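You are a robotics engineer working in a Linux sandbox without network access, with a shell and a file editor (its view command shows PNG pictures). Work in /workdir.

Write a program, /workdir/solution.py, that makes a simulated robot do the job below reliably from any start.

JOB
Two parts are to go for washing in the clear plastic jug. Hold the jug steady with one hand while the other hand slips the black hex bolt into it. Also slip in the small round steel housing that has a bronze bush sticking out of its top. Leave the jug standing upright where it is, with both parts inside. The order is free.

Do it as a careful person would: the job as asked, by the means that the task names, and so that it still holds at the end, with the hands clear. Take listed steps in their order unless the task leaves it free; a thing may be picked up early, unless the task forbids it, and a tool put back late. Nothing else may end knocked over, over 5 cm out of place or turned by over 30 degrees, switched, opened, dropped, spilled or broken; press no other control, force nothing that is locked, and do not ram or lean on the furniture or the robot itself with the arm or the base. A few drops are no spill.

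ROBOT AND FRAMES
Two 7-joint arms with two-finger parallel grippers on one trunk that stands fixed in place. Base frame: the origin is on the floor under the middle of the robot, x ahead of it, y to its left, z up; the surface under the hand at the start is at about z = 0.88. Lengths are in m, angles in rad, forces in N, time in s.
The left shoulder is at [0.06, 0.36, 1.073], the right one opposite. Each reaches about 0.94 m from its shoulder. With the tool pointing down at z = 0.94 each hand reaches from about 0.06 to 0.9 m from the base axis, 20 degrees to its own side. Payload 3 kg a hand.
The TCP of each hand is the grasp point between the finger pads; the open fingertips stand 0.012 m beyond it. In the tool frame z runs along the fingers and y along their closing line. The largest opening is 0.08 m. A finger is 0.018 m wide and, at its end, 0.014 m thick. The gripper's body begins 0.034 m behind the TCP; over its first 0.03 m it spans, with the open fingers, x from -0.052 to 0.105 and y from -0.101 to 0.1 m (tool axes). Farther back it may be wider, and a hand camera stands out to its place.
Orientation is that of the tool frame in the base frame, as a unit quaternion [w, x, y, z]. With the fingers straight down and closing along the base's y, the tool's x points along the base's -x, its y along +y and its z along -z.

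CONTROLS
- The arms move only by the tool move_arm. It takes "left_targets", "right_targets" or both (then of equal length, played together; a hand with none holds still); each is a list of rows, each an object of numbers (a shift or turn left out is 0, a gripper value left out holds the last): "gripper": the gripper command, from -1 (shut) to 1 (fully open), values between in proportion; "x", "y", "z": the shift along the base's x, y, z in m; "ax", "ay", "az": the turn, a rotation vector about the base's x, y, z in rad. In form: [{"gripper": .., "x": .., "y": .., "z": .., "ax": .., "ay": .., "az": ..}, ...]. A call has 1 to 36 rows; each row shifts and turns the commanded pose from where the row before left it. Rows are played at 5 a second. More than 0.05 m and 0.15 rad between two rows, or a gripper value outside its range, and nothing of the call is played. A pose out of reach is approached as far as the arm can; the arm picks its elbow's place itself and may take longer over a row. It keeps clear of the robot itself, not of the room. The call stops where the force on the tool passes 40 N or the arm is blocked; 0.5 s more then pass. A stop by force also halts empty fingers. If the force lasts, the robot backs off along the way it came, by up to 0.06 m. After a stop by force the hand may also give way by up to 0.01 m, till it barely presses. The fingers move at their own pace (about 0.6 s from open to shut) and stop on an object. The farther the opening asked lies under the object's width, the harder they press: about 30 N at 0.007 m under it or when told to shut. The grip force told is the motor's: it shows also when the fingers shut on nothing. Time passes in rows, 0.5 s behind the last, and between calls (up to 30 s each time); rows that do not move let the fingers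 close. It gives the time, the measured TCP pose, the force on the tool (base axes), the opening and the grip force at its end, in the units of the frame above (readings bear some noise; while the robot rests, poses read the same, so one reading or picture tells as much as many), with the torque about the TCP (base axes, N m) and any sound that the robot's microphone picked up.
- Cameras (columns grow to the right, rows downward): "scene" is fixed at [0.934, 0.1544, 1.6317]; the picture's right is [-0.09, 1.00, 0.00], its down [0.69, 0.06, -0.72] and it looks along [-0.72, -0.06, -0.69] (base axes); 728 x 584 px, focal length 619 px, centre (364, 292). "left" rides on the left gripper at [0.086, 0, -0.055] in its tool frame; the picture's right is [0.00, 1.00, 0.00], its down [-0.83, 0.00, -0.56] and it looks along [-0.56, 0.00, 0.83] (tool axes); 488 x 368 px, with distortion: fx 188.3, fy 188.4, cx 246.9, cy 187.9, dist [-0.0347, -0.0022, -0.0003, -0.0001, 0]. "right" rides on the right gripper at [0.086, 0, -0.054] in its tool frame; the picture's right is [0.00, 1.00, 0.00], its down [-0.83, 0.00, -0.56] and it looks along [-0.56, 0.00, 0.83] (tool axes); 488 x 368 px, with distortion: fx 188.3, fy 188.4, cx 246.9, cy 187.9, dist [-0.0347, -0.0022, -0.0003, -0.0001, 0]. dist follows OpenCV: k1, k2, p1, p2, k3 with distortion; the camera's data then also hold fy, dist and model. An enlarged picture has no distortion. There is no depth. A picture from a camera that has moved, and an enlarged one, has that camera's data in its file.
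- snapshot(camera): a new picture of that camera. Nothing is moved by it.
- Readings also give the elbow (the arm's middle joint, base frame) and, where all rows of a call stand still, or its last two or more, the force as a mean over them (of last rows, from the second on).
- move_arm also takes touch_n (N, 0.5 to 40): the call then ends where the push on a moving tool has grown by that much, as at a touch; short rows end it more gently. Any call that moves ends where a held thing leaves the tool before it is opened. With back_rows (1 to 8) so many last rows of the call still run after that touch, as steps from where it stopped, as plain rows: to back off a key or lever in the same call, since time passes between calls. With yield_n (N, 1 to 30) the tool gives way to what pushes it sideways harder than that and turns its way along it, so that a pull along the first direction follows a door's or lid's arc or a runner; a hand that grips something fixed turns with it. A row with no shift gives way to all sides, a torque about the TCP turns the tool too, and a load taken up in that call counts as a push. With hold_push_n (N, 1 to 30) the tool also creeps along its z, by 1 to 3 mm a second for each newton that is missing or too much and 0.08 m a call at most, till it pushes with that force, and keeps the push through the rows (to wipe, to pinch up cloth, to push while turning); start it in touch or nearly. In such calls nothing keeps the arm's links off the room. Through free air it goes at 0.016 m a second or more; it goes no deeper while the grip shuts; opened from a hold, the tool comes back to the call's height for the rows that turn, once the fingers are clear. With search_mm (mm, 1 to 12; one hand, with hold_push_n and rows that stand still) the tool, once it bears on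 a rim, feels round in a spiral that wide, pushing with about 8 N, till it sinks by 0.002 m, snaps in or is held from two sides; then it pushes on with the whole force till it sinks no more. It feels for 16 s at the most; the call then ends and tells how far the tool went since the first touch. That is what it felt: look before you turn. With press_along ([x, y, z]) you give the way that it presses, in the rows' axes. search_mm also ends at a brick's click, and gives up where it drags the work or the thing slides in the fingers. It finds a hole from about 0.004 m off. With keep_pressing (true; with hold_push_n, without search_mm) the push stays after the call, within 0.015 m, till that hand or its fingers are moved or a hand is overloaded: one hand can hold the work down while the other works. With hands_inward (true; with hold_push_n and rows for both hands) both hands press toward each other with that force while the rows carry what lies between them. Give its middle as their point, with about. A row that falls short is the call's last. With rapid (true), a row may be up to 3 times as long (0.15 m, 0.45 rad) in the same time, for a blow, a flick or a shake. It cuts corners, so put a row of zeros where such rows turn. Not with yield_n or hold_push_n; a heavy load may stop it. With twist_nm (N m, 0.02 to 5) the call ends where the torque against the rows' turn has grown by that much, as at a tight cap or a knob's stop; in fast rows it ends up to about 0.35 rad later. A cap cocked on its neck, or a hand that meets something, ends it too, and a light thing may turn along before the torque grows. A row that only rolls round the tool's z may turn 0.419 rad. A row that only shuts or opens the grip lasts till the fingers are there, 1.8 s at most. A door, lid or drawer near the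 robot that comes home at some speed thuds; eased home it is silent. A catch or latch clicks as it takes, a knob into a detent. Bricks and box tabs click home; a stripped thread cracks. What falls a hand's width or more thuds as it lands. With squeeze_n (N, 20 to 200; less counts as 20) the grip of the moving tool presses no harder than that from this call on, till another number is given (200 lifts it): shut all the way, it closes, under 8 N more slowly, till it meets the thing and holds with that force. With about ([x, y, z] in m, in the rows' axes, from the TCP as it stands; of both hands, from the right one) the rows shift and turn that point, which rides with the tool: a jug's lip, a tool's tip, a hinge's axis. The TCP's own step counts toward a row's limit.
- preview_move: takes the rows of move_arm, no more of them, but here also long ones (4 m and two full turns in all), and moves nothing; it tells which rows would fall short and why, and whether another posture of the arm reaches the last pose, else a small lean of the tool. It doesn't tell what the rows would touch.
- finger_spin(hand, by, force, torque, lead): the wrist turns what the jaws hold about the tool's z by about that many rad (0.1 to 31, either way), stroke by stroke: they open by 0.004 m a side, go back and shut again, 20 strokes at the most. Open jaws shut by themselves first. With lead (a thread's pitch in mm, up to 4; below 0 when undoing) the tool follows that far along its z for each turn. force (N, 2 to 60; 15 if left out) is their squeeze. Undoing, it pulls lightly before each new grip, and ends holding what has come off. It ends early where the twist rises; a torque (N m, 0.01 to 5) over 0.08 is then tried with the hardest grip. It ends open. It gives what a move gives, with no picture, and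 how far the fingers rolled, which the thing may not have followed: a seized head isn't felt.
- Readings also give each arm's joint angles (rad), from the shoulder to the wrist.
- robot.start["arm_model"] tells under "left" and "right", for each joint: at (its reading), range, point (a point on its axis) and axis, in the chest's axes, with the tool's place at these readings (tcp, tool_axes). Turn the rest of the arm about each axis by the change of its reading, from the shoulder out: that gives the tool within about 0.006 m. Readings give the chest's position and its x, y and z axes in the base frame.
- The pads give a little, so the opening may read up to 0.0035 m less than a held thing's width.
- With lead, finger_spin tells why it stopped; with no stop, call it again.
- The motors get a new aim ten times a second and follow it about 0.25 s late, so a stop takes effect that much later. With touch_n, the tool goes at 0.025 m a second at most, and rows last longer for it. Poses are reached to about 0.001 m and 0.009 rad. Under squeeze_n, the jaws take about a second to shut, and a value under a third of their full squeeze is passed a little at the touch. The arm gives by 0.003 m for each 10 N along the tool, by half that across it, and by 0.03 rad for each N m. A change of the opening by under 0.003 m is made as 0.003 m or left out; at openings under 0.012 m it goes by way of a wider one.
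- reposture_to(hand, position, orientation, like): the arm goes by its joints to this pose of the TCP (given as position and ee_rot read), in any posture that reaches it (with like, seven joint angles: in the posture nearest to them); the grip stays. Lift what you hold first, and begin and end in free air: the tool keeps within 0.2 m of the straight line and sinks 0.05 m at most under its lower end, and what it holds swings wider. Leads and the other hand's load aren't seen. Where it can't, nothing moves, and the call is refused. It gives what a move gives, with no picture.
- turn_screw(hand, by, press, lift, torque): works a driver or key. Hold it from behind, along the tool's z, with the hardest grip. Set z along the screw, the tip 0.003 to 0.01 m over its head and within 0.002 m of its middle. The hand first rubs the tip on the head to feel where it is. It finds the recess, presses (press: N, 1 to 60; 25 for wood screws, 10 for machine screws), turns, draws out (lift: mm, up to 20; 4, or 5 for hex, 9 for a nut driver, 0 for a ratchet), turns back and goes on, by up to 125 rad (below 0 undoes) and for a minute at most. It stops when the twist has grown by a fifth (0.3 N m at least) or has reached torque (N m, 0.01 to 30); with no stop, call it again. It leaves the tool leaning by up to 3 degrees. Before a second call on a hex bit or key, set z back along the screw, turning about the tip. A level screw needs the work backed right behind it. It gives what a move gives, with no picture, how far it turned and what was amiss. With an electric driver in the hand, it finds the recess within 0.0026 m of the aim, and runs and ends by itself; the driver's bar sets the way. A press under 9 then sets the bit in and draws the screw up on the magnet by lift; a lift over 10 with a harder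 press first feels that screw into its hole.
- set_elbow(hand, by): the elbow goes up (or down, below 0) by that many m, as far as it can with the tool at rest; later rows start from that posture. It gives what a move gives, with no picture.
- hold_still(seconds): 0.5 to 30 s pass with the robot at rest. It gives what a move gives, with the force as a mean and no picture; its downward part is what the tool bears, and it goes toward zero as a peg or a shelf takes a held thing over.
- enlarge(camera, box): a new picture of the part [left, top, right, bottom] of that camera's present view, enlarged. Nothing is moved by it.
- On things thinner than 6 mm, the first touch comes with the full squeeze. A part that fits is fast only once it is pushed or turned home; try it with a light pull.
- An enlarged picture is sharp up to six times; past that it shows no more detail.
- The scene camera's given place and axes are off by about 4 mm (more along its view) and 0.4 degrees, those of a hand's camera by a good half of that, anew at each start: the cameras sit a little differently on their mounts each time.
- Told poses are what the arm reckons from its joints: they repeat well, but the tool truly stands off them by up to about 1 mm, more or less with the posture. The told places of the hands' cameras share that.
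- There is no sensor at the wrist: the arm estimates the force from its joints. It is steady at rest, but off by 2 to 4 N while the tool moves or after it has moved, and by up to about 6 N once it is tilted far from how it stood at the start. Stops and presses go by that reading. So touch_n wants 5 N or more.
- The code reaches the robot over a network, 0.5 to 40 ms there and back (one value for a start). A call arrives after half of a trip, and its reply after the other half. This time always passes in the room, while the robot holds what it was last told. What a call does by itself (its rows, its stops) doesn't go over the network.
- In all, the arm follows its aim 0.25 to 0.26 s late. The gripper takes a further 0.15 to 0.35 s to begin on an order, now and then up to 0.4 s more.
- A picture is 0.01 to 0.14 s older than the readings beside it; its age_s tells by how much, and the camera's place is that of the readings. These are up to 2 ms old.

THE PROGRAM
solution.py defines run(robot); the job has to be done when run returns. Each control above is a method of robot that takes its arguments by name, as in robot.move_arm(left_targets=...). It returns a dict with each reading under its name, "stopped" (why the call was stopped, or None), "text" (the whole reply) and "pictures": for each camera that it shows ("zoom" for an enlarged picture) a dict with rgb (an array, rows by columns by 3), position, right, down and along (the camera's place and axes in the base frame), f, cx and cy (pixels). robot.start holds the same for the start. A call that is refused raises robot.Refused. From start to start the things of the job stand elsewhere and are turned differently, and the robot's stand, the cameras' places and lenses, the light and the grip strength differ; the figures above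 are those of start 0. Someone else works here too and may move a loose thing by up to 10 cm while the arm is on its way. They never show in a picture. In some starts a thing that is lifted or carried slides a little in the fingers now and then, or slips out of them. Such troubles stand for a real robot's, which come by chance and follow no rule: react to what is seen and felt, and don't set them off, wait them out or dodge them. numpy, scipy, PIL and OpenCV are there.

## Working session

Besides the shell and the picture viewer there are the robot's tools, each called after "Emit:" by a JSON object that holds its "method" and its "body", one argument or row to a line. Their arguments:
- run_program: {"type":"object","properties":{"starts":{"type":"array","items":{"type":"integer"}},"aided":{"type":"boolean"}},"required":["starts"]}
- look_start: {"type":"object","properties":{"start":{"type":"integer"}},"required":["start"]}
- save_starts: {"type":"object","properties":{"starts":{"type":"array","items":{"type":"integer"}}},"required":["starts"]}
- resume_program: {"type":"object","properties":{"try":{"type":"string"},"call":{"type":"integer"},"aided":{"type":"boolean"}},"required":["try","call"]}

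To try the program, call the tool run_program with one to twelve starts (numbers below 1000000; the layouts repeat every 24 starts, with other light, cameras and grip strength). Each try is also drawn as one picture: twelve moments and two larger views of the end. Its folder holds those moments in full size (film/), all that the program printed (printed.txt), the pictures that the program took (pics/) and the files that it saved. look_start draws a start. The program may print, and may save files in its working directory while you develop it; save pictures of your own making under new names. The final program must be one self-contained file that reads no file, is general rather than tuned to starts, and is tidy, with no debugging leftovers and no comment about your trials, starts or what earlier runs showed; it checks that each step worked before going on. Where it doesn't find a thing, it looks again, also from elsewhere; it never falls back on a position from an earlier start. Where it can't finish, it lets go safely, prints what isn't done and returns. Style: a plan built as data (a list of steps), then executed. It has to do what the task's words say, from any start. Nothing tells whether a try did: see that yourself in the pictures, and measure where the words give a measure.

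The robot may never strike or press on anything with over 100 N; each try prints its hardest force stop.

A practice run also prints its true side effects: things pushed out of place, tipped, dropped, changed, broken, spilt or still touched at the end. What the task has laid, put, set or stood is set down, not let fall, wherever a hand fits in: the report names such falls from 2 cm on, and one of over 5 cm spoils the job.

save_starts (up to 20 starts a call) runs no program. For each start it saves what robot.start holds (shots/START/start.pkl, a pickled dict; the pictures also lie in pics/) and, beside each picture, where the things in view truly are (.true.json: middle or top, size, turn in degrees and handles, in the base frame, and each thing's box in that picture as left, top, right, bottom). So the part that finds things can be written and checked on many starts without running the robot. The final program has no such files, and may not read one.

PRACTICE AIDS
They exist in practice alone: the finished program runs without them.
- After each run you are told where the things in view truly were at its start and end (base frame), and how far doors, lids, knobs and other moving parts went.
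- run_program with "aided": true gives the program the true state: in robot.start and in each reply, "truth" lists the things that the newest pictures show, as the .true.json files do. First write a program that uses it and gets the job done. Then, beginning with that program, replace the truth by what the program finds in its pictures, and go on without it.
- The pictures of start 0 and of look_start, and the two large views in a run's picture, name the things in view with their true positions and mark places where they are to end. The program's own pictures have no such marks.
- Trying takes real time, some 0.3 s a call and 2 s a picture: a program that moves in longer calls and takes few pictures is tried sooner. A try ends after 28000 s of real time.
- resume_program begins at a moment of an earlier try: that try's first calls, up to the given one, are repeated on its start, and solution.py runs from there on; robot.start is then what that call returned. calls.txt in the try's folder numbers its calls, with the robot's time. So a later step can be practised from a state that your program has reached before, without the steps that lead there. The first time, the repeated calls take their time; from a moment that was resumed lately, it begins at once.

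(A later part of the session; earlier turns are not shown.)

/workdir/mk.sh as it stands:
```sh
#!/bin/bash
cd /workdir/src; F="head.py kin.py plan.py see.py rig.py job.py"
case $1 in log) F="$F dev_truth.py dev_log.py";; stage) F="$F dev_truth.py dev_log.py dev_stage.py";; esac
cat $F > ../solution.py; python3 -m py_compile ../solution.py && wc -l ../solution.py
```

```bash
cd /workdir && cat src/plan.py
```

```text
# ---------------------------------------------------------------- choosing grips

TILTS = np.radians([0, 15, -15, 30, -30, 42, -42, 54, -54])
YAWS = np.radians(np.arange(0, 360, 15))
DOWN = tool_frame(-UP, np.array([0.0, 1.0, 0.0]))
HALF_TURN = np.diag([-1.0, -1.0, 1.0])
LOOSEN = 0.01
LEAN = 0.8
EARLY_COST = {"housing": 4.0, "bolt": 2.0}


class Moves(Table):
    """A table of straight approaches, one to a row.

    pos, rot: the tool's end pose; back: from there to where the approach begins; width: of what is gripped;
    opening: of the fingers around it; load: pose (4 x 4) of the carried part in the tool frame; cost: lower is better.
    """

    def __len__(self):
        return np.size(self.cost)

    def first(self, count):
        return [self[i] for i in range(min(count, len(self)))]

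    def costing(self, extra):
        """The rows that stay usable with this extra cost, cheapest first."""
        cost = self.cost + extra
        order = np.argsort(cost)[:np.isfinite(cost).sum()]
        return Moves(**{**vars(self), "cost": cost})[order]

    def following(self, old, new):
        """The same approaches after their thing has gone from old to new."""
        R = new.rot @ old.rot.T
        shifted = dict(pos=(self.pos - old.pos) @ R.T + new.pos, rot=R @ self.rot, back=self.back @ R.T)
        return Moves(**{**vars(self), **shifted})

    def track(self, count):
        return self.pos[:, None] + np.linspace(0, 1, count)[:, None] * self.back[:, None]


def tightness(gap, least, ample):
    """Cost of a gap: nothing from ample on, 1 at least, unusable under that."""
    return np.where(gap >= least, (np.maximum(ample - gap, 0) / (ample - least)) ** 2, np.inf)


def tip_drop(rot):
    """How far the fingertips' lowest corner lies under the TCP."""
    return -0.012 * rot[2, 2] + 0.009 * abs(rot[2, 0]) + 0.02 * abs(rot[2, 1])


def headroom(balls, radius, bench=None):
    """Least height of each set of balls over what may stand on the bench; less will do where a map shows it bare."""
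    height = balls[..., 2] - radius - BENCH
    room = height - CLUTTER_HEIGHT
    if bench:
        room = np.maximum(room + 0.02, np.minimum(height + 0.018, bench.clearance(balls) - radius + 0.03))
    aside = np.minimum(np.abs(balls[..., 1]) + radius - WORK_HALF_WIDTH, balls[..., 0] + radius - NEAR_CORNER[0])
    return np.minimum(room, np.maximum(height - TALL_HEIGHT, -aside)).min(-1)


def joint_distance(a, b):
    return np.linalg.norm((a - b) * np.array([2, 2, 1.5, 1.5, 1, 1, 0.5]), axis=-1)


def self_gap(arm, balls):
    """Gap between the wrist or hand and the same arm's column and shoulder."""
    near, far = np.flatnonzero(arm.link <= 2)[:-1], arm.link >= 5
    distance = np.linalg.norm(balls[..., near, None, :] - balls[..., None, far, :], axis=-1)
    return (distance - arm.radius[near, None] - arm.radius[far]).min((-1, -2))


def jug_gap(jug, balls, radius):
    """Gap between each set of balls and the jug, which may stand anywhere as long as it has not been found."""
    if jug is None:
        return (balls[..., 2] - radius - BENCH - JUG_HEIGHT).min(-1)
    x, y, z = np.moveaxis((balls - jug.pos) @ jug.rot, -1, 0)
    above = np.maximum(z - JUG_HEIGHT, 0)
    body = np.hypot(x, y) - RIM_RADIUS - 0.002
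    slab = np.hypot(np.maximum(np.abs(x - 0.015) - 0.087, 0), np.maximum(np.abs(y) - 0.013, 0))
    return (np.hypot(np.maximum(np.minimum(body, slab), 0), above) - radius).min(-1)


def easiest_postures(arm, jug, pos, rot):
    """For each tool pose a row of the seven joint angles that suit it best and, last, their cost."""
    q = arm.postures(pos, rot)
    strain = arm.strain(q)
    order = np.argsort(strain, 1)[:, :6]
    q, strain = np.take_along_axis(q, order[:, :, None], 1), np.take_along_axis(strain, order, 1)
    balls = arm.balls(np.nan_to_num(q))
    links, radius = balls[:, :, 5:arm.arm_balls], arm.radius[5:arm.arm_balls]
    strain += tightness(headroom(links, radius), -0.015, 0.02) + tightness(jug_gap(jug, links, radius), 0.005, 0.03)
    strain += tightness(self_gap(arm, balls), 0.01, 0.04)
    return np.column_stack([q[np.arange(len(q)), strain.argmin(1)], strain.min(1)])


def fitted(arm, moves, jug):
    """The moves that this arm can make, each with its postures at the end (q) and at the beginning (q_back).

    Moves like those in which the arm has had a mishap cost more.
    """
    if len(moves):
        for pos, rot in arm.mishaps:
            unlike = ((moves.pos - pos) ** 2).sum(1) / 0.025 ** 2 + ((moves.rot - rot) ** 2).sum((1, 2)) / 0.6 ** 2
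            moves = moves.costing(2 * np.exp(-unlike))
        rows = in_batches(partial(easiest_postures, arm, jug), moves.pos, moves.rot)
        moves = Moves(**vars(moves), q=rows[:, :7]).costing(rows[:, 7])
    if not len(moves):
        return moves
    moves.q_back, met = arm.follow(moves.pos + moves.back, moves.rot, moves.q, 8)
    moves.balls = arm.balls(np.stack([moves.q, (moves.q + moves.q_back) / 2, moves.q_back], 1))
    swing = np.abs(moves.q_back - moves.q).max(1)
    return moves.costing(np.where(met & (swing < 0.9), 0.3 * arm.strain(moves.q_back) + swing ** 2, np.inf))


def holds(jug):
    """Ways to hold the jug: by the handle's bar, by its top, or by the rim with the hand leaning clear of the mouth."""
    rows = []

    def add(pos, rot, width, cost):
        opening = width + 0.03
        for flip in (np.eye(3), HALF_TURN):
            rows.append(dict(pos=pos, rot=rot @ flip, back=-0.06 * rot[:, 2], width=width, opening=opening, cost=cost))

    x, y = np.eye(3)[:2]
    for pitch, skew in product(np.radians([30, 45, 60, 75]), np.radians([0, 14, -14, 27, -27])):
        add(np.array([0.0955, 0, 0.112]), turn(UP, skew) @ turn(y, pitch) @ DOWN, HANDLE_WIDTH, 4 * skew ** 2)
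    for pitch, roll in product(np.radians([0, 15, 30]), np.radians([0, 14, -14, 25, -25])):
        add(np.array([0.084, 0, 0.133]), turn(x, roll) @ turn(y, pitch) @ DOWN, HANDLE_WIDTH, 0.3 + 5 * roll ** 2)
    for side, lean in product((1, -1), np.radians([48, 58, 66])):
        rot = turn(y, 0.12) @ turn(x, -side * lean) @ tool_frame(-UP, x)
        pos = np.array([RIM_RADIUS + 0.0008, side * SPOUT_FLANK_OFFSET, JUG_HEIGHT + tip_drop(rot) - 0.0098])
        around = turn(UP, side * (np.pi - SPOUT_FLANK_ANGLE))
        add(around @ pos, around @ rot, WALL_THICKNESS, 2.5)
    moves = Moves.of(rows).following(Thing("jug", np.zeros(3), np.eye(3)), jug)
    body = hand_boxes(0)[BODY]
    return moves.costing(0.3 * tightness(box_gap(moves.pos, moves.rot, body, jug.shell()), 0.002, 0.006)
                         + 0.5 * tightness(lowest(moves.pos, moves.rot, body) - BENCH - CLUTTER_HEIGHT, 0.003, 0.02))


def stands(part):
    """Whether this is the housing on its flange or on its head."""
    return part.kind == "housing" and abs(part.rot[2, 2]) > 0.9


def housing_grips(part):
    """Grips as (place, orientation, width, cost, group): across the boss, across the flange, or from face to face."""
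    y, axis = np.eye(3)[1], part.rot[:, 2]
    (flange, _, step), (boss, _, shoulder), _ = HOUSING_STACK
    if stands(part):
        for (group, tilt), yaw in product(enumerate(TILTS), YAWS):
            rot = turn(UP, yaw) @ turn(y, tilt) @ DOWN
            if axis[2] > 0:
                yield part.pos + UP * (step + 0.003 + tip_drop(rot)), rot, 2 * boss, 0.8 * tilt ** 2, group
            else:
                yield part.place(UP * step / 2) - 0.003 * rot[:, 2], rot, 2 * flange, 0.8 * tilt ** 2, group
        return
    square = turn(UP, np.arctan2(axis[1], axis[0])) @ turn(y, -np.arcsin(axis[2])) @ DOWN
    for flip in (np.eye(3), HALF_TURN):
        for tilt, roll in product((0, 0.15, -0.15), (0, 0.2, -0.2, 0.4, -0.4)):
            rot = turn(axis, roll) @ square @ turn(y, tilt) @ flip
            place = part.place(UP * (0.022 + 0.01 * abs(tilt))) - 0.004 * rot[:, 2]
            yield place, rot, 2 * boss, 20 * tilt ** 2 + 4 * roll ** 2, 0
        for roll in TILTS:
            rot = turn(axis, roll) @ square @ turn(UP, np.pi / 2) @ flip
            yield part.place(UP * shoulder / 2) - 0.0255 * rot[:, 2], rot, shoulder, 1.5 + roll ** 2, 1
        for tilt, roll in product(TILTS, (0, 0.25, -0.25)):
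            rot = turn(axis, roll) @ square @ turn(y, tilt) @ flip
            yield part.place(UP * step / 2) - 0.006 * rot[:, 2], rot, 2 * flange, 3 + tilt ** 2 + 8 * roll ** 2, 2


def bolt_grips(part):
    """Grips across the shank, as for the housing; the fingers turn the bolt square to them as they shut."""
    x, y = np.eye(3)[:2]
    bearing, skews = np.arctan2(part.rot[1, 2], part.rot[0, 2]), (0, 0.25, -0.25, 0.6, -0.6)
    for station, tilt, skew, roll, end in product((0.001, -0.009), TILTS[:5], skews, (0, 0.15, -0.15), (0, np.pi)):
        rot = turn(UP, bearing + end + skew) @ turn(x, roll) @ turn(y, tilt) @ DOWN
        place = part.place(UP * station) * (1 - UP) + UP * (BENCH + 0.0022 + tip_drop(rot))
        yield place, rot, 2 * BOLT_STACK[0][0], 2 * tilt ** 2 + 8 * skew ** 2 + 50 * roll ** 2 + 30 * abs(station), 0


def picks(part, obstacles, bench):
    """Ways to take a part off the bench, with the fingers clear of the obstacles and, if possible, of all else."""
    rows = []
    for pos, rot, width, cost, group in housing_grips(part) if part.kind == "housing" else bolt_grips(part):
        across = np.sign(part.rot[:, 2] @ rot[:, 0]) * unit(rot[:, 1] * (1 - UP))
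        skew = np.arcsin(across @ part.rot[:, 2]) if part.kind == "bolt" else 0
        load = np.eye(4)
        load[:3, :3], load[:3, 3] = rot.T @ turn(UP, skew) @ part.rot, rot.T @ (part.pos - pos)
        if rot[2, 2] < -0.5:
            rows.append(dict(pos=pos, rot=rot, back=0.1 * rot[:, 2] / rot[2, 2], width=width,
                             opening=min(width + 0.03, 0.08), cost=cost, group=group, load=load))
    table, tables = Moves.of(rows), []
    for opening in np.unique(table.opening):
        moves, boxes = table[table.opening == opening], hand_boxes(opening)
        gap = box_gap(moves.track(5), moves.rot[:, None], boxes, obstacles).min(1)
        body_height = lowest(moves.pos, moves.rot, boxes[BODY]) - BENCH
        cost = 2 * tightness(gap, 0.005, 0.02) + tightness(body_height, 0.022, 0.045)
        cost += np.where(lowest(moves.pos, moves.rot, boxes) > BENCH + 0.001, 0, np.inf)
        if part.kind == "housing":
            fingers = boxes[5:].mean(1) @ inverse(moves.rot) + moves.pos[:, None]
            cost += np.clip(1 - bench.clearance(fingers) / 0.018, 0, 1).sum(1)
        tables.append(moves.costing(cost))
    return Moves.joined(tables).costing(0)


def carried(kind, load):
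    return SHELLS[kind] @ inverse(load[..., :3, :3]) + load[..., None, :3, 3]


def box_points(boxes, spacing):
    """Points along the edges of boxes."""
    points = []
    for low, high in boxes:
        steps = [np.linspace(a, b, int((b - a) / spacing) + 2) for a, b in zip(low, high)]
        grid = np.stack(np.meshgrid(*steps), -1).reshape(-1, 3)
        points.append(grid[(np.isclose(grid, low) | np.isclose(grid, high)).sum(1) >= 2])
    return np.vstack(points)


def drops(jug, kind, pick, tilts):
    """Ways to lower the part, gripped as in pick, into the jug's mouth as deep as the gripper's body allows."""
    rows = []
    part = carried(kind, pick.load)
    middle = (part.min(0) + part.max(0)) / 2
    for tilt, yaw, (entry, slant) in product(tilts, YAWS, ((0, 0), (0.012, 0), (0.013, 0.4))):
        rot = turn(UP, yaw) @ turn(np.eye(3)[1], tilt) @ DOWN
        aside = heading(yaw) * (1 if tilt > 0 else -1)
        way = UP + slant * aside
        bottom = (part @ rot[2]).min()
        for height in (-0.028, -0.018, -0.007, 0.002, 0.012, 0.022):
            depth = -(height + bottom)
            if depth > 0.011:
                pos = jug.pos + UP * (JUG_HEIGHT + height) + aside * (entry - slant * depth) - (rot @ middle) * (1 - UP)
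                rows.append(dict(pos=pos, rot=rot, back=way * (depth + 0.045), cost=22 * (height + 0.028) + 10 * entry,
                                 group=pick.group, load=pick.load, opening=min(pick.width + LOOSEN, 0.08)))
    moves = Moves.of(rows)
    boxes = hand_boxes(moves.opening[0])
    moves = moves.costing(0.3 * tightness(box_gap(moves.pos, moves.rot, boxes[BODY], jug.shell()[:90]), 0.005, 0.008))
    inside = np.vstack([part, box_points(boxes[5:], 1)]) @ inverse(moves.rot) + (moves.pos - jug.pos)[:, None]
    sunk = JUG_HEIGHT + 0.002 - inside[..., 2]
    at_rim = inside + sunk[..., None] * (moves.back / moves.back[:, 2:])[:, None]
    wall = np.interp(inside[..., 2], (0, JUG_HEIGHT), (FOOT_RADIUS, RIM_RADIUS)) - 0.002
    gap = np.minimum(wall - np.linalg.norm(inside[..., :2], axis=-1),
                     RIM_RADIUS - 0.002 - np.linalg.norm(at_rim[..., :2], axis=-1))
    return moves.costing(tightness(np.where(sunk > 0, gap, 1).min(1), 0.005, 0.016))


def beside_holder(arm, moves, kind, holder, hold, most=30):
    """The best of these moves that keep clear of the other arm as it holds the jug."""
    if not len(moves):
        return moves
    theirs, n = holder.balls(hold.q), arm.arm_balls
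    hands = ball_gap(moves.balls[:, :, n:-2], arm.radius[n:-2], theirs[n:-2], holder.radius[n:-2]).min(1)
    moves = moves.costing(1.5 * tightness(hands, 0.003, 0.035))[:4 * most]
    links = np.minimum(ball_gap(moves.balls[:, :, :n], arm.radius[:n], theirs, holder.radius),
                       ball_gap(moves.balls[:, :, n:], arm.radius[n:], theirs[:n], holder.radius[:n])).min(1)
    moves = moves.costing(1.5 * tightness(links, 0.01, 0.05))[:most]
    if not len(moves):
        return moves
    own = box_points(hand_boxes(moves.opening[0]), 0.02)
    own = np.broadcast_to(own, (len(moves), *own.shape))
    points = np.concatenate([own, carried(kind, moves.load)], 1) @ inverse(moves.rot)
    swept = (points[:, None] + moves.track(7)[:, :, None]).reshape(len(moves), -1, 3)
    return moves.costing(1.5 * tightness(box_gap(hold.pos, hold.rot, hand_boxes(hold.width), swept), 0.007, 0.025))


@dataclass
class Errand:
    """How one part gets into the jug; early means that it has to be picked up before the jug is held."""
    kind: str
    pick: Moves
    drop: Moves
    early: bool
    cost: float


def drops_for(arm, jug, part, pick):
    """The drops that this arm can make after these picks; a standing housing is kept nearly upright."""
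    if not len(pick):
        return pick
    tilts = {g: TILTS[np.abs(TILTS - TILTS[g]) <= LEAN] if stands(part) else TILTS for g in np.unique(pick.group)}
    moves = Moves.joined([drops(jug, part.kind, pick[pick.group == g][0], tilts[g]) for g in tilts])
    upright = np.abs((moves.rot @ moves.load[:, :3, :3])[:, 2, 2])
    return fitted(arm, moves.costing(stands(part) * 10 * (1 - upright)), jug)


def best_errand(arm, kind, pick, drop, holder, hold):
    drop = beside_holder(arm, drop, kind, holder, hold, 60)
    errands = []
    for group in np.unique(drop.group) if len(drop) else ():
        ways, end = pick[pick.group == group], drop[drop.group == group][0]
        ways = ways.costing(0.15 * np.abs(ways.q - end.q)[:, 4:].sum(1))
        free = beside_holder(arm, ways[:40], kind, holder, hold, 4)
        errands.append(Errand(kind, ways[0], end, True, end.cost + ways.cost[0] + EARLY_COST[kind]))
        if len(free):
            errands.append(Errand(kind, free[0], end, False, end.cost + free.cost[0]))
    return min(errands, key=lambda e: e.cost, default=None)


def choose(arms, jug, parts, bench, held):
    """The holding hand, its hold and the errands (for the first part at least) that cost least, or None.

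    held tells what each hand has now. A hold is kept unless another is clearly better; a part in hand stays there.
    """
    best, missed = (np.inf, None), 14.0
    for hand in HANDS:
        holder, arm = arms[hand], arms[OTHER[hand]]
        mine, theirs = held.get(hand), held.get(OTHER[hand])
        if mine and mine.kind != "jug":
            continue
        options = []
        for i, part in enumerate(parts):
            if theirs and theirs.kind == part.kind:
                pick = Moves.of([vars(theirs.move)])
            else:
                pick = fitted(arm, picks(part, np.vstack([t.shell() for t in [jug] + parts[i + 1:]]), bench), jug)
            options.append((pick, drops_for(arm, jug, part, pick)))
        floor = [pick.cost[0] + drop.cost[0] if len(drop) else missed for pick, drop in options]
        table = fitted(holder, holds(jug), jug)
        candidates = ([(-2.0, mine.move)] if mine else []) + [(hold.cost, hold) for hold in table.first(len(table))]
        for cost, hold in candidates if len(options[0][1]) else ():
            errands = []
            for i, part in enumerate(parts):
                if cost + sum(floor[i:]) >= best[0]:
                    break
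                errand = best_errand(arm, part.kind, *options[i], holder, hold)
                cost += errand.cost if errand else missed if errands else np.inf
                errands += [errand] if errand else []
            else:
                best = min(best, (cost, (hand, hold, errands)), key=lambda b: b[0])
    return best[1]


def stations(poses):
    """A table of places for the tool to go to, with no approach."""
    return Moves.of([dict(pos=pos, rot=rot, back=np.zeros(3), cost=0.0) for pos, rot in poses])


def vantages(target, distance):
    """Tool poses from which the hand's camera looks at the target from that far."""
    rots = [turn(UP, yaw) @ turn(np.eye(3)[1], tilt) @ DOWN for yaw, tilt in product(YAWS, (-0.25, 0, 0.25))]
    return stations((target - rot @ (CAMERA_PLACE + distance * CAMERA_AXIS), rot) for rot in rots)


def waiting_places(side):
    """Tool poses high over a hand's own side of the bench."""
    return stations((np.array([x, side * y, BENCH + 0.36]), turn(UP, yaw) @ DOWN)
                    for x, y, yaw in product((0.48, 0.56, 0.64), (0.05, 0.15, 0.25, 0.35, 0.45), YAWS[::2]))


# ---------------------------------------------------------------- ways through free air

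CARRY_HEIGHTS = (0.03, 0.05, CLUTTER_HEIGHT + 0.022)


def underside(pos, rot, load):
    """The point under the middle of a load that is level with its lowest point, for each tool pose."""
    points = load @ inverse(rot) + pos[..., None, :]
    return points.mean(-2) * (1 - UP) + UP * points[..., 2:].min(-2)


class Airspace:
    """Joint paths for one arm that keep clear of the bench, the jug, the other arm and itself.

    A load is carried low and over bare bench where that can be done, as a fall does least harm there.
    """

    MARGIN = 0.03

    def __init__(self, arm, other, other_q, jug, bench, load=None):
        self.arm, self.jug, self.bench, self.load = arm, jug, bench, load
        self.theirs = other.balls(other_q), other.radius
        self.rng = np.random.default_rng(len(arm.mishaps))

    def gap(self, q):
        balls, radius = self.arm.balls(q), self.arm.radius
        gap = self_gap(self.arm, balls)
        if self.load is not None:
            pos, rot = self.arm.pose(q)
            points = self.load @ inverse(rot) + pos[..., None, :]
            balls, radius = np.concatenate([balls, points], -2), np.r_[radius, np.full(len(self.load), 0.008)]
        balls, radius = balls[..., 5:, :], radius[5:]
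        gap = np.minimum(gap, headroom(balls, radius, self.load is not None and self.bench))
        return np.minimum(gap, np.minimum(ball_gap(balls, radius, *self.theirs), jug_gap(self.jug, balls, radius)))

    def harm(self, points):
        """What a fall of the load from these places would cost: more from high up, near things and near the edge."""
        height = np.maximum(points[..., 2] - BENCH - 0.02, 0.005)
        from_jug = np.linalg.norm((points - self.jug.pos)[..., :2], axis=-1) if self.jug else np.inf
        from_edge = points[..., 0] - self.bench.edge
        room = np.minimum(np.minimum(self.bench.clearance(points), from_edge), from_jug - 0.08)
        crowded = np.clip(1 - (room - 0.035) / (0.02 + 0.3 * height), 0, 1)
        overhang = np.clip(0.025 - from_edge, 0, 0.04)
        return np.where(from_jug < 0.03, 1, 20 * height * (1 + 3 * crowded)) + 1500 * overhang

    def parking(self, pos, rot):
        """Tool poses, turned about the vertical only, in which the load hangs where a fall would do little harm."""
        xs, ys = np.arange(self.bench.edge + 0.05, 0.8, 0.04), np.arange(-0.48, 0.49, 0.04)
        spots = np.stack(np.meshgrid(xs, ys, BENCH + np.array(CARRY_HEIGHTS)), -1).reshape(-1, 3)
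        spots = spots[(self.bench.clearance(spots) > 0.04) | (spots[:, 2] > BENCH + CLUTTER_HEIGHT)]
        costs = 0.5 * self.harm(spots) + 25 * (spots[:, 2] - BENCH) + 1.5 * np.linalg.norm(spots - pos, axis=1)
        chosen, rots = leaders(spots, -costs, 0.075, 70), turn(UP, YAWS[::2]) @ rot
        offsets = underside(np.zeros((len(rots), 3)), rots, self.load)
        places = stations((spots[i] - offset, R) for i in chosen for offset, R in zip(offsets, rots))
        return places.costing(np.repeat(costs[chosen], len(rots)))

    def carrying_postures(self, ends, count):
        """Postures around the way between the two ends in which the load hangs as it does there, at several heights."""
        end_pos, end_rot = self.arm.pose(ends)
        first, last = underside(end_pos, end_rot, self.load)
        along = np.clip(self.rng.uniform(-0.1, 1.1, (8 * count, 1)), 0, 1)
        spots = first + along * (last - first) + self.rng.normal(0, 0.1, (8 * count, 3))
        spots[:, 2] = BENCH + 0.1
        chosen = leaders(spots, -self.harm(spots) - self.rng.uniform(0, 3, len(spots)), 0.02, count)
        spots, along = np.vstack([spots[chosen], first, last]), np.vstack([along[chosen], 0, 1])
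        along[:-2] = np.clip(along[:-2] + self.rng.normal(0, 0.3, (len(chosen), 1)), 0, 1)
        seeds = ends[0] + along * (ends[1] - ends[0])
        rot = self.arm.pose(seeds)[1]
        for _ in range(3):
            upward = apply(rot, unit(end_rot[0, 2] + along * (end_rot[1, 2] - end_rot[0, 2])))
            rot = Rotation.from_rotvec(np.cross(upward, UP)).as_matrix() @ rot
        pos = spots * (1 - UP) - underside(np.zeros_like(spots), rot, self.load)
        levels = [BENCH + height for height in CARRY_HEIGHTS]
        levels += [z for z in (first[2], last[2]) if z > BENCH + JUG_HEIGHT]
        return np.vstack([q[met] for q, met in (self.arm.follow(pos + UP * z, rot, seeds) for z in levels)])

    def scattered_postures(self, ends, count, spread):
        """Postures above the two ends and around the straight way between them."""
        end_pos, end_rot = self.arm.pose(ends)
        q = ends[0] + np.clip(self.rng.uniform(-0.2, 1.2, (count, 1)), 0, 1) * (ends[1] - ends[0])
        q += self.rng.normal(0, spread, (count, 7)) * self.rng.uniform(0.3, 1, (count, 1))
        raised = [self.arm.follow(end_pos + UP * rise, end_rot, ends)[0] for rise in (0.05, 0.1, 0.16)]
        return np.vstack(raised + [np.clip(q, self.arm.low + 0.1, self.arm.high - 0.1)])

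    def effort(self, q):
        """The cost of legs, each given by postures (..., n, 7) along it."""
        joint_way = joint_distance(q[..., 0, :], q[..., -1, :])
        if self.load is None:
            return 0.4 + joint_way
        track = underside(*self.arm.pose(q), self.load)
        length = np.linalg.norm(np.diff(track, axis=-2), axis=-1).sum(-1)
        return (0.05 + length + 0.03 * joint_way) * (0.4 + self.harm(track).mean(-1))

    def free(self, q, ends, end_gaps):
        """Which postures keep the margin, which narrows toward an end that is itself tight.

        A load has to stay under the hand and over the bench.
        """
        (pos, rot), (end_pos, end_rot) = self.arm.pose(q), self.arm.pose(ends)
        away = np.linalg.norm(pos[:, None] - end_pos, axis=-1) + 0.05 * np.linalg.norm(q[:, None] - ends, axis=-1)
        ok = (self.gap(q) >= np.minimum(self.MARGIN, (end_gaps - 0.003 + 0.12 * away).min(1))) & (q[:, 3] > 0.5)
        if self.load is None:
            return ok
        hanging = rot[:, 2, 2] < end_rot[:, 2, 2].max() + 0.25
        return ok & hanging & (pos[:, 0] > min(self.bench.edge + 0.015, *end_pos[:, 0] - 0.02))

    def path(self, start, goal):
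        """Postures that lead from start to goal, or None."""
        ends, loaded = np.array([start, goal]), self.load is not None
        free = partial(self.free, ends=ends, end_gaps=self.gap(ends))

        def leg_cost(a, b):
            q = np.linspace(a, b, int(np.abs(b - a).max() / 0.04) + 3)
            return self.effort(q) if free(q).all() else np.inf

        if not loaded and np.isfinite(leg_cost(start, goal)):
            return [goal]
        nodes = ends
        for count, spread in ((200, 0.25), (600, 0.6)):
            more = self.scattered_postures(ends, count, spread)
            more = np.vstack([self.carrying_postures(ends, 80), more]) if loaded else more
            nodes = np.vstack([nodes, more[free(more)][:300]])
            linked = joint_distance(nodes[:, None], nodes).argsort(1).argsort(1) <= 24
            linked[:2] = True
            a, b = np.nonzero(np.triu(linked | linked.T, 1))
            legs, costs = np.linspace(nodes[a], nodes[b], 3, axis=1), np.full(linked.shape, np.inf)
            costs[a, b] = costs[b, a] = np.where(in_batches(free, legs[:, 1]), in_batches(self.effort, legs), np.inf)
            route = cheapest_route(costs, lambda i, j: leg_cost(nodes[i], nodes[j]))
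            if route:
                return straightened(list(nodes[route]), leg_cost)[1:]
        return None


def cheapest_route(costs, true_cost):
    """The cheapest route from node 0 to node 1, or None. A guessed cost is checked once a best route relies on it."""
    known = set()
    for _ in range(300):
        distance, before = dijkstra(costs, indices=0, return_predecessors=True)
        if not np.isfinite(distance[1]):
            break
        route = [1]
        while route[0]:
            route.insert(0, before[route[0]])
        unknown = [leg for leg in zip(route, route[1:]) if leg not in known]
        if not unknown:
            return route
        for a, b in unknown:
            costs[a, b] = costs[b, a] = true_cost(a, b)
            known |= {(a, b), (b, a)}
    return None


def straightened(route, cost):
    """The route without the stops that are not worth their cost."""
    for i in range(len(route) - 2, 0, -1):
        a, b, c = route[i - 1:i + 2]
        if cost(a, c) < cost(a, b) + cost(b, c):
            del route[i]
    return route
```

```bash
cd /workdir && cat src/job.py
```

```text
# ---------------------------------------------------------------- the job

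PARTS = ("housing", "bolt")
TOUCH = 9.0
ROUNDS = 45
PATIENCE = 6
SURVEY = ((0.5, 0.1), (0.5, 0.32), (0.72, 0.18))


@dataclass
class Grip:
    """What a hand has, where that was seen, the approach by which it took it, and whether it still sits as taken."""
    kind: str
    seen: Thing
    move: Moves
    firm: bool = True


class Job:
    """What is known and done so far, the plan for the rest, and the actions that its steps name."""

    def __init__(self, robot):
        self.held = {}
        self.rig = Rig(robot)
        self.eyes = Eyes(self.rig, self.held)
        self.arms = self.rig.arms
        self.bench = None
        self.things = {}
        self.last_seen = {}
        self.delivered = set()
        self.stalls = 0
        self.dead_ends = 0
        self.undone = {}
        self.finished = False

    # ---- planning

    def plan(self):
        """The steps still to do, as a list of (action, arguments...)."""
        slipped = [hand for hand, grip in self.held.items() if not grip.firm]
        if slipped:
            return [(self.release, hand) for hand in slipped]
        wanted = [kind for kind in PARTS if kind not in self.delivered and kind not in self.undone]
        if not wanted or "jug" in self.undone:
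            return [(self.clear_hands,), (self.inspect,)]
        missing = [kind for kind in ["jug"] + wanted if kind not in self.things]
        if missing:
            return [(self.find, missing)]
        jug = self.things["jug"]
        parts = [self.things[kind] for kind in sorted(wanted, key=lambda kind: not self.hand_with(kind))]
        orders = [parts] if len(parts) == 1 or self.hand_with(parts[0].kind) else [parts, parts[::-1]]
        choices = filter(None, (choose(self.arms, jug, order, self.bench, self.held) for order in orders))
        choice = next(choices, None) if self.stalls < PATIENCE else None
        if choice is None:
            return [(self.clear_hands,), (self.start_over, wanted)]
        holder, hold, errands = choice
        carrier, steps = OTHER[holder], []
        holding = holder in self.held and self.held[holder].move is hold
        if not holding and self.hand_with("jug"):
            return [(self.make_room,)]
        aimed_at = self.held[holder].seen if holding else jug
        for errand in errands:
            take = [] if self.hand_with(errand.kind) else [(self.pick, carrier, errand.pick, self.things[errand.kind])]
            if errand.early and take:
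                steps += [(self.make_room,)] if holding else []
                steps += [(self.stand_by, holder, errand.pick), *take]
                take, holding = [], False
            if not holding:
                steps += [(self.stand_by, carrier, hold, errand.pick if take else errand.drop),
                          (self.hold, holder, hold, aimed_at)]
                holding = True
            steps += [*take, (self.slip_in, carrier)]
        return steps

    def hand_with(self, kind):
        return next((hand for hand, grip in self.held.items() if grip.kind == kind), None)

    def forget(self, kind):
        if kind in self.things:
            self.last_seen[kind] = self.things.pop(kind).pos

    def start_over(self, wanted):
        self.stalls, self.dead_ends = 0, self.dead_ends + 1
        if self.dead_ends > 2:
            self.undone.update({kind: "no way was found to reach it and the jug" for kind in wanted})
        for kind in ["jug"] + wanted:
            self.forget(kind)
        raise Setback("no way was found to hold the jug and reach a part")

    def mishap(self, hand, move, what):
        """A setback that makes this move and its like less welcome in later plans."""
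        self.arms[hand].mishaps.append((move.pos, move.rot))
        return Setback(f"the {hand} hand {what}")

    # ---- looking

    def find(self, missing):
        """Looks for things from where the cameras are, then from over their last places, then all over the bench."""
        outlooks = [(self.rig.wait, 0.5)]
        outlooks += [(self.look_over, self.last_seen[kind]) for kind in missing if kind in self.last_seen]
        outlooks += [(self.clear_hands,)]
        outlooks += [(self.look_over, np.array([x, side * y, BENCH])) for x, y in SURVEY for side in (1, -1)]
        for action, *arguments in outlooks:
            try:
                action(*arguments)
            except Setback:
                continue
            views = self.eyes.overview()
            for kind in list(missing):
                thing = self.eyes.search(kind, views)
                if thing:
                    missing.remove(kind)
                    self.note(thing)
            if not missing:
                break
        self.undone.update({kind: "it was not found" for kind in missing})
        if not self.bench and "jug" in self.things:
            self.bench = Bench(views.values(), self.things.values())

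    def note(self, thing):
        jug = self.things.get("jug")
        if thing.kind != "jug" and jug and np.linalg.norm((thing.middle() - jug.pos)[:2]) < FOOT_RADIUS - 0.008:
            self.delivered.add(thing.kind)
        else:
            self.things[thing.kind] = thing

    def look_over(self, place):
        """Takes the nearest free hand to where its camera sees this place."""
        free = [hand for hand in HANDS if hand not in self.held]
        if not free:
            raise Setback("no hand is free")
        hand = max(free, key=lambda hand: self.arms[hand].side * place[1])
        if not self.go_near(hand, vantages(place, 0.38)):
            raise Setback("the place cannot be looked at")
        self.rig.fingers(hand, 0.08)

    def aim(self, hand, move, planned):
        """Looks at a thing from close by and shifts the move to where it is; if it has moved, a new plan is due."""
        kind = planned.kind
        seen = self.eyes.look_again(hand, self.things[kind])
        if seen is None:
            self.forget(kind)
            raise self.mishap(hand, move, f"does not see the {kind} in its place")
        self.things[kind] = seen
        if not alike(seen, planned, 0.02):
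            raise Setback(f"the {kind} is not where it was")
        if kind == "bolt" and seen.rot[:, 2] @ planned.rot[:, 2] < 0:
            seen.rot = turn(UP, np.pi) @ seen.rot
        return move.following(planned, seen)

    # ---- moving

    def check_grips(self):
        """Notices a thing that is no longer between the fingers as it was taken."""
        for hand, grip in self.held.items():
            if grip.firm and not self.rig.grips(hand, grip.move.width):
                grip.firm = False
                raise Setback(f"the {grip.kind} has slipped from the {hand} hand")

    def airspace(self, hand, other_q=None):
        grip, other, load = self.held.get(hand), OTHER[hand], None
        if grip:
            load = carried(grip.kind, grip.move.load)[::3]
            load = load if grip.firm else np.vstack([load, load - 0.03 * self.rig.pose(hand)[1][2]])
        other_q = self.rig.posture(other) if other_q is None else other_q
        return Airspace(self.arms[hand], self.arms[other], other_q, self.things.get("jug"), self.bench, load)

    def travel(self, hand, moves, ask_room=True):
        """Takes the hand through free air to the beginning of the first of these moves that it can reach; gives it."""
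        space = self.airspace(hand)
        for move in moves:
            path = space.path(self.rig.posture(hand), move.q_back)
            if path is None:
                continue
            legs = [q for a, b in zip([self.rig.posture(hand)] + path, path)
                    for q in np.linspace(a, b, int((np.abs(b - a) * (1, 1, 1, 1, 0.7, 0.7, 0.4)).max() / 0.6) + 2)[1:]]
            for q in legs:
                arrived = self.rig.swing(hand, q, *self.arms[hand].pose(q))
                self.check_grips()
                if not arrived:
                    raise self.mishap(hand, move, "was stopped on its way")
            return move
        if not moves:
            raise Setback(f"the {hand} hand has no place to go to")
        if not ask_room:
            raise self.mishap(hand, moves[0], "has no free way")
        holding = self.hand_with("jug") == OTHER[hand]
        if holding:
            self.let_go()
        self.stand_by(OTHER[hand], moves[0], ask_room=False)
        if holding and hand in self.held:
            raise self.mishap(hand, moves[0], "could not get past the other")
        return self.travel(hand, moves, ask_room=False)

    def go_near(self, hand, places, theirs=None, mine=None, ask_room=True):
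        """Goes to one of these places, a near one that is well clear of the other arm; tells whether there is one.

        theirs is the move that the other hand is about to make, mine the one that this hand is to make after that.
        """
        arm, other = self.arms[hand], self.arms[OTHER[hand]]
        places = fitted(arm, places, self.things.get("jug"))
        if len(places):
            postures = np.array([self.rig.posture(OTHER[hand])] + ([theirs.q, theirs.q_back] if theirs else []))
            gap = np.min([ball_gap(places.balls[:, 0], arm.radius, balls, other.radius)
                          for balls in other.balls(postures)], 0)
            cost = 4 * tightness(gap, 0.03, 0.2) + tightness(self.airspace(hand).gap(places.q), 0.02, 0.03)
            cost += 0.15 * joint_distance(places.q, self.rig.posture(hand))
            places = places.costing(cost + (0.2 * joint_distance(places.q, mine.q_back) if mine else 0))
        places = [places[i] for i in leaders(places.q, -places.cost, 0.5, 4)] if len(places) else []
        if theirs and mine and hand in self.held:
            onward = self.airspace(hand, theirs.q)
            while len(places) > 1 and onward.path(places[0].q, mine.q_back) is None:
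                del places[0]
        if places:
            self.travel(hand, places, ask_room)
        return bool(places)

    def stand_by(self, hand, theirs=None, mine=None, ask_room=True):
        """Leaves the room to the other hand: low over bare bench if it has a load and can do so, else high up."""
        go_near = partial(self.go_near, hand, theirs=theirs, mine=mine, ask_room=ask_room)
        if not (hand in self.held and go_near(self.airspace(hand).parking(*self.rig.pose(hand)))):
            go_near(waiting_places(self.arms[hand].side))

    def leave(self, hand, move, share=1.0):
        """Backs out of an approach, by this share of its length."""
        if not self.rig.straight(hand, move.pos + share * move.back, move.rot):
            self.check_grips()
            self.rig.straight(hand, move.pos + share * move.back, move.rot)

    def take(self, hand, kind, move, squeeze):
        """Makes the approach gently, shuts the fingers and checks by their opening that they have the thing."""
        arrived = self.rig.straight(hand, move.pos, move.rot, touch_n=TOUCH)
        if arrived:
            self.rig.fingers(hand, 0, squeeze_n=squeeze)
            if self.rig.grips(hand, move.width):
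                move.q = self.rig.posture(hand)
                self.held[hand] = Grip(kind, self.things[kind], move)
                return
            self.rig.fingers(hand, move.opening)
        self.leave(hand, move)
        self.forget(kind)
        raise self.mishap(hand, move, f"missed the {kind}" if arrived else f"did not get to the {kind}")

    # ---- the steps

    def hold(self, hand, hold, planned):
        """Looks at the jug from above and from the beginning of the approach, and takes it midway between the two."""
        middle = planned.pos + UP * CENTRES["jug"]
        self.go_near(hand, Moves.joined([vantages(middle, 0.3), vantages(middle, 0.42).costing(2)]), mine=hold)
        self.rig.fingers(hand, 0.08)
        hold = self.aim(hand, hold, planned)
        hold.q_back = self.arms[hand].follow(hold.pos + hold.back, hold.rot, hold.q_back)[0]
        self.travel(hand, [hold])
        self.rig.fingers(hand, hold.opening)
        first_look = self.things["jug"]
        self.aim(hand, hold, first_look)
        self.things["jug"] = first_look.midway(self.things["jug"])
        hold = hold.following(first_look, self.things["jug"])
        self.rig.straight(hand, hold.pos + hold.back, hold.rot)
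        self.take(hand, "jug", hold, 20)

    def pick(self, hand, pick, planned):
        """Looks at a part twice on the way down, takes it and lifts it clear of the bench."""
        self.travel(hand, [pick])
        self.rig.fingers(hand, 0.08)
        pick = self.aim(hand, pick, planned)
        self.rig.fingers(hand, pick.opening)
        self.rig.straight(hand, pick.pos + 0.55 * pick.back, pick.rot)
        aimed, pick = pick, self.aim(hand, pick, self.things[planned.kind])
        if np.linalg.norm(pick.pos - aimed.pos) > 0.003:
            self.rig.straight(hand, pick.pos + 0.55 * pick.back, pick.rot)
        self.take(hand, planned.kind, pick, 200)
        self.stalls = 0
        self.leave(hand, pick, 0.3)
        self.check_grips()

    def slip_in(self, hand):
        """Lowers the part as deep into the held jug as the hand fits, lets it go and looks whether it is inside."""
        grip, arm, holder, jug = self.held[hand], self.arms[hand], OTHER[hand], self.things["jug"]
        if self.hand_with("jug") != holder:
            raise Setback("the jug has to be held again")
        ways = drops_for(arm, jug, self.things[grip.kind], Moves.of([vars(grip.move)]))
        ways = beside_holder(arm, ways, grip.kind, self.arms[holder], self.held[holder].move)
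        if len(ways):
            ways = ways.costing(0.1 * joint_distance(ways.q_back, self.rig.posture(hand)))
        drop = self.travel(hand, ways.first(3))
        before = {camera: self.eyes.close_up(camera, "jug", jug.pos) for camera in (hand, "scene")}
        score, seen = best_match(before[hand], "jug", jug.pos, 0.02)
        if score > FAIR["jug"] and np.linalg.norm(seen.pos - jug.pos) < 0.02:
            self.things["jug"] = Thing("jug", seen.pos, jug.rot)
            drop = drop.following(jug, self.things["jug"])
            self.rig.straight(hand, drop.pos + drop.back, drop.rot)
        arrived = self.rig.straight(hand, drop.pos, drop.rot, touch_n=TOUCH)
        ready = arrived and self.rig.grips(holder, self.held[holder].move.width)
        if ready:
            self.rig.fingers(hand, drop.opening)
        elif self.rig.width(hand) > 0.004:
            self.leave(hand, drop)
            self.check_grips()
            raise self.mishap(hand, drop, "did not get into the jug")
        del self.held[hand]
        self.stalls = 0
        self.forget(grip.kind)
        self.leave(hand, drop)
        inside = any(filled(view, self.eyes.close_up(camera, "jug", jug.pos), jug) for camera, view in before.items())
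        stray = None if inside else self.eyes.search(grip.kind, self.eyes.overview(), needed=2.0 if ready else 1.2)
        if stray:
            self.note(stray)
            raise Setback(f"the {grip.kind} was not seen to land in the jug")
        self.delivered.add(grip.kind)
        self.check_grips()

    def let_go(self):
        hand = self.hand_with("jug")
        if hand:
            hold = self.held.pop(hand).move
            self.rig.fingers(hand, hold.opening)
            self.leave(hand, hold)

    def release(self, hand):
        """Frees a hand. A part that is still between the fingers is set down where it was taken from."""
        grip = self.held[hand]
        grip.firm, pick = False, grip.move
        self.rig.wait(2)
        self.forget(grip.kind)
        if grip.kind == "jug":
            self.let_go()
            return
        if self.rig.width(hand) > 0.004:
            if np.linalg.norm(np.cross(self.rig.pose(hand)[0] - pick.pos, unit(pick.back))) > 0.01:
                self.travel(hand, [pick])
            self.rig.straight(hand, pick.pos, pick.rot, touch_n=TOUCH)
            self.rig.fingers(hand, pick.opening)
        del self.held[hand]
        pos, rot = self.rig.pose(hand)
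        self.last_seen[grip.kind] = pos * (1 - UP) + UP * BENCH
        if pos[2] < BENCH + 0.1:
            self.rig.straight(hand, pos + rot[:, 2] * (BENCH + 0.12 - pos[2]) / rot[2, 2], rot)
        self.rig.fingers(hand, 0.08)

    def make_room(self):
        """Takes the other hand away from the jug, and then lets go of it."""
        holder = self.hand_with("jug")
        if holder:
            try:
                self.stand_by(OTHER[holder], ask_room=False)
            finally:
                self.let_go()

    def clear_hands(self):
        for hand, grip in list(self.held.items()):
            if grip.kind != "jug":
                self.release(hand)
        holder = self.hand_with("jug")
        self.make_room()
        for hand in [holder] if holder else HANDS:
            self.stand_by(hand)

    def inspect(self):
        """Checks that the jug stands upright in its place now that the hands are off it."""
        jug = self.things.get("jug")
        if jug and not any(self.eyes.sighting(camera, "jug", jug.pos)[0] > FAIR["jug"] for camera in CAMERAS):
            self.undone["jug"] = "it was not seen upright in its place at the end"
        self.finished = True

    def give_up(self):
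        """Sets down what is held and takes the hands away, as far as that can be done."""
        for _ in range(3):
            try:
                return self.clear_hands()
            except Exception as trouble:
                print(f"While letting go: {trouble}.")

    def report(self):
        for kind in PARTS:
            if kind in self.delivered:
                print(f"The {kind} is in the jug.")
            else:
                reason = self.undone.get(kind, "the job was broken off")
                print(f"Not done: the {kind} has not been put into the jug; {reason}.")
        if "jug" in self.undone:
            print(f"Something is amiss with the jug: {self.undone['jug']}.")


def run(robot):
    """Plans and executes until the job is done; any trouble leads to a new plan from where things stand."""
    job = Job(robot)
    for _ in range(ROUNDS):
        try:
            for action, *arguments in job.plan():
                action(*arguments)
        except Exception as trouble:
            job.stalls += 1
            print(f"Planning anew: {trouble}.")
        if job.finished:
            break
    else:
        job.give_up()
    job.report()
```

```bash
cd /workdir && ./mk.sh log && cat src/dev_log.py src/dev_truth.py && cat runs/027_start139/printed.txt && ls runs/027_start139 runs/027_start139/film && cat runs/027_start139/calls.txt | cut -c1-160 | head -120
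```

```text
1864 ../solution.py


import pickle, time, builtins
LOG = dict(pics=[], truth={}, t0=time.time(), lines=[])
def note(*a): LOG['lines'].append(' '.join(map(str, a)))
def print(*a):
    note(*a)
    if 'is in the jug' not in a[0]: builtins.print(*[str(x).replace('Planning anew: ', '').replace('the ', '')[:70] for x in a])
_call = Rig.call
def logged_call(self, control, **a):
    try: r = _call(self, control, **a)
    except Setback as e: note('      REFUSED', e, {h: self.posture(h).tolist() for h in HANDS}, a if control == 'reposture_to' else ''); raise
    for t in r.get('truth') or []:
        old = LOG['truth'].get(t['name'])
        if t['name'] in ('measuring jug', 'bush housing', 'hex bolt'):
            if old is None or np.linalg.norm(np.subtract(old['centre'], t['centre'])) > 0.002 or abs(old['yaw'] - t['yaw']) > 2:
                if not (LOG['job'].hand_with(t['name'].split()[1]) and t['name'] != 'measuring jug' and control != 'enlarge'):
                    note('      truth', t['name'], t['centre'], t['yaw'], t['tilt'], 'after', control)
                LOG['truth'][t['name']] = t
    LOG['n'] = LOG.get('n', 0) + 1
    if r.get('stopped') or 'heard' in r.get('text', ''): note('      !', control, 'call', LOG['n'], r.get('stopped'), 'heard' in r['text'] and r['text'][r['text'].index('heard'):][:40], {h: (self.readings[h + '_position'], self.width(h), self.readings[h + '_force']) for h in HANDS})
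    for name, p in (r.get('pictures') or {}).items():
        if control in ('snapshot', 'enlarge'):
            LOG['pics'].append(dict(n=LOG['n'], name=name, camera=a.get('camera'), tag=LOG.get('tag'), data={k: v for k, v in p.items() if k != 'rgb'}, png=cv2.imencode('.png', np.ascontiguousarray(p['rgb']))[1], truth=r.get('truth'),
                q={h: self.posture(h) for h in HANDS}, width={h: self.width(h) for h in HANDS}, pose={h: self.pose(h) for h in HANDS}, held={h: (g.kind, vars(g.move)) for h, g in LOG['job'].held.items()},
                things={k: (t.pos, t.rot) for k, t in LOG['job'].things.items()}, delivered=set(LOG['job'].delivered)))
    return r
Rig.call = logged_call
def wrap(name):
    f = getattr(Job, name)
    def g(self, *a, **k):
        LOG['job'] = self; t = time.process_time()
        note(f"[{self.rig.readings['t']:.0f}s c{LOG.get('n', 0)}] {name}", *[x for x in a if isinstance(x, (str, list))], *[f"pos{np.round(x.pos, 3)} z{np.round(x.rot[:, 2], 2)} w{getattr(x, 'width', 0):.3f} c{x.cost:.1f}" for x in a if isinstance(x, Moves)])
        r = f(self, *a, **k)
        if name == 'plan': note('    ', [s[0].__name__ for s in r], f'{time.process_time() - t:.1f}s cpu')
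        if name in ('take',): note('     width', self.rig.width(a[0]), self.rig.readings[a[0] + '_grip_force'])
        return r
    g.__name__ = name
    setattr(Job, name, g)
for _n in ('plan', 'hold', 'pick', 'slip_in', 'take', 'look_over', 'stand_by', 'release', 'clear_hands', 'find', 'inspect'): wrap(_n)
_close_up, _best_match, _confirm, _filled = Eyes.close_up, best_match, Eyes.confirm, filled
def close_up(self, camera, kind, pos):
    LOG['tag'], LOG['cam'] = 'close ' + kind, camera
    return _close_up(self, camera, kind, pos)
def best_match(view, kind, pos, reach, *more):
    score, thing = _best_match(view, kind, pos, reach, *more)
    if thing:
        t = true_thing(kind, LOG['job'].rig.readings.get('truth')); ax = 0 if kind == 'jug' else 2
        e = f"err {1000 * np.linalg.norm((t.pos - thing.pos)[:2]):.0f} {np.degrees(np.arccos(np.clip(t.rot[:, ax] @ thing.rot[:, ax], -1, 1))):.0f} off {1000 * np.linalg.norm((t.pos - pos)[:2]):.0f}" if t else 'err - - off -'
        note(f"      see {kind} {LOG['cam'] if reach > 0.03 else 'drop'} d{np.linalg.norm(view.camera['position'] - thing.pos):.2f} {score:.2f} {e} at {np.round(thing.pos, 3)} {np.round(thing.rot[:, ax], 2)} c{LOG['n']}")
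    return score, thing
def confirm(self, kind, pos, cameras):
    r = _confirm(self, kind, pos, cameras); note(f'     confirm {kind} {r[0]:.2f}'); return r
def filled(*a):
    r = _filled(*a); note('     filled', r); return r
Eyes.close_up, Eyes.confirm = close_up, confirm
_run = run
def run(robot):
    try: _run(robot)
    finally:
        pickle.dump((LOG['pics'], {k: v for k, v in robot.start.items()}), open('log.pkl', 'wb'))
        open('log.txt', 'w').write('\n'.join(LOG['lines']) + '\n')
        builtins.print('cpu', round(time.process_time()), 'real', round(time.time() - LOG['t0']), 'MB', __import__('resource').getrusage(0).ru_maxrss >> 10, 'finished', LOG['job'].finished)


def true_thing(kind, truth):
    by = {t['name']: t for t in truth or []}
    t = by.get({'jug': 'measuring jug', 'housing': 'bush housing', 'bolt': 'hex bolt'}[kind])
    if t is None: return None
    c, a = np.array(t['centre']), np.radians(t['yaw'])
    if kind == 'jug': return Thing(kind, np.r_[(c - 0.015 * heading(a))[:2], BENCH], turn(UP, a))
    if kind == 'housing':
        if t['tilt'] < 20: return Thing(kind, c - 0.015 * UP, np.eye(3))
        b = [u for u in truth if u['name'].endswith('bronze bush') and np.linalg.norm(np.subtract(u['centre'], c)) < 0.03]
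        if not b: return None
        ax = -np.array(b[0]['axis']) if 'axis' in b[0] else np.subtract(b[0]['centre'], c)
        ax = unit(ax); return Thing(kind, c - 0.015 * ax, tool_frame(ax, UP))
    return Thing(kind, c, tool_frame(turn(UP, a - np.pi / 2) @ np.array([0.9976, 0, 0.07]), UP))
Planning anew: the right hand does not see the housing in its place.
Planning anew: the housing has slipped from the right hand.
The housing is in the jug.
The bolt is in the jug.
runs/027_start139:
calls.txt
film
film.png
pics
printed.txt
solution.py

runs/027_start139/film:
00_0s.png
01_6s.png
02_43s.png
03_53s.png
04_75s.png
05_93s.png
06_104s.png
07_117s.png
08_132s.png
09_149s.png
10_179s.png
11_197s.png
1 1.0 s hold_still
2 1.1 s snapshot
3 1.6 s snapshot
4 1.8 s snapshot
5 5.1 s enlarge
6 6.1 s enlarge
7 6.9 s enlarge
8 16.2 s enlarge
9 17.2 s enlarge
10 18.2 s enlarge
11 26.6 s enlarge
12 27.6 s enlarge
13 28.6 s enlarge
14 43.0 s reposture_to
15 44.3 s reposture_to
16 45.7 s reposture_to
17 46.8 s move_arm
18 46.8 s enlarge
19 49.0 s move_arm
20 50.3 s move_arm
21 50.3 s enlarge
22 51.4 s enlarge
23 53.1 s hold_still
24 53.1 s snapshot
25 53.6 s snapshot
26 53.8 s snapshot
27 59.7 s enlarge
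28 60.6 s enlarge
29 61.7 s enlarge
30 62.8 s enlarge
31 74.8 s reposture_to
32 76.3 s reposture_to
33 77.4 s move_arm
34 77.4 s enlarge
35 79.4 s move_arm
36 80.7 s move_arm
37 80.7 s enlarge
38 84.6 s move_arm
39 86.1 s move_arm
40 87.2 s move_arm
41 89.1 s reposture_to
42 90.1 s reposture_to
43 91.1 s reposture_to
44 93.0 s reposture_to
45 95.3 s reposture_to
46 96.8 s reposture_to
47 98.6 s move_arm
48 98.6 s enlarge
49 101.0 s reposture_to
50 102.5 s move_arm
51 102.5 s enlarge
52 104.0 s move_arm
53 106.9 s move_arm
54 109.7 s move_arm
55 111.8 s reposture_to
56 114.3 s hold_still
57 116.0 s move_arm
58 117.1 s hold_still
59 117.1 s snapshot
60 117.5 s snapshot
61 117.7 s snapshot
62 124.1 s enlarge
63 124.9 s enlarge
64 130.0 s reposture_to
65 132.0 s reposture_to
66 133.1 s move_arm
67 133.1 s enlarge
68 135.1 s move_arm
69 136.4 s move_arm
70 136.4 s enlarge
71 140.1 s move_arm
72 141.6 s move_arm
73 142.6 s move_arm
74 144.7 s reposture_to
75 146.6 s reposture_to
76 148.5 s reposture_to
77 148.5 s enlarge
78 148.8 s enlarge
79 150.4 s move_arm
80 153.2 s move_arm
81 154.8 s move_arm
82 156.1 s move_arm
83 156.1 s enlarge
84 157.6 s reposture_to
85 159.6 s reposture_to
86 161.9 s move_arm
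87 161.9 s enlarge
88 164.5 s move_arm
89 165.8 s move_arm
90 165.8 s enlarge
91 170.1 s move_arm
92 171.8 s move_arm
93 172.7 s move_arm
94 174.6 s reposture_to
95 175.5 s reposture_to
96 176.6 s reposture_to
97 177.9 s reposture_to
98 179.3 s reposture_to
99 179.3 s enlarge
100 179.6 s enlarge
101 181.2 s move_arm
102 184.8 s move_arm
103 186.3 s move_arm
104 188.0 s move_arm
105 188.1 s enlarge
106 190.8 s reposture_to
107 192.3 s move_arm
108 193.8 s move_arm
109 195.5 s reposture_to
110 197.0 s reposture_to
111 197.0 s enlarge
```

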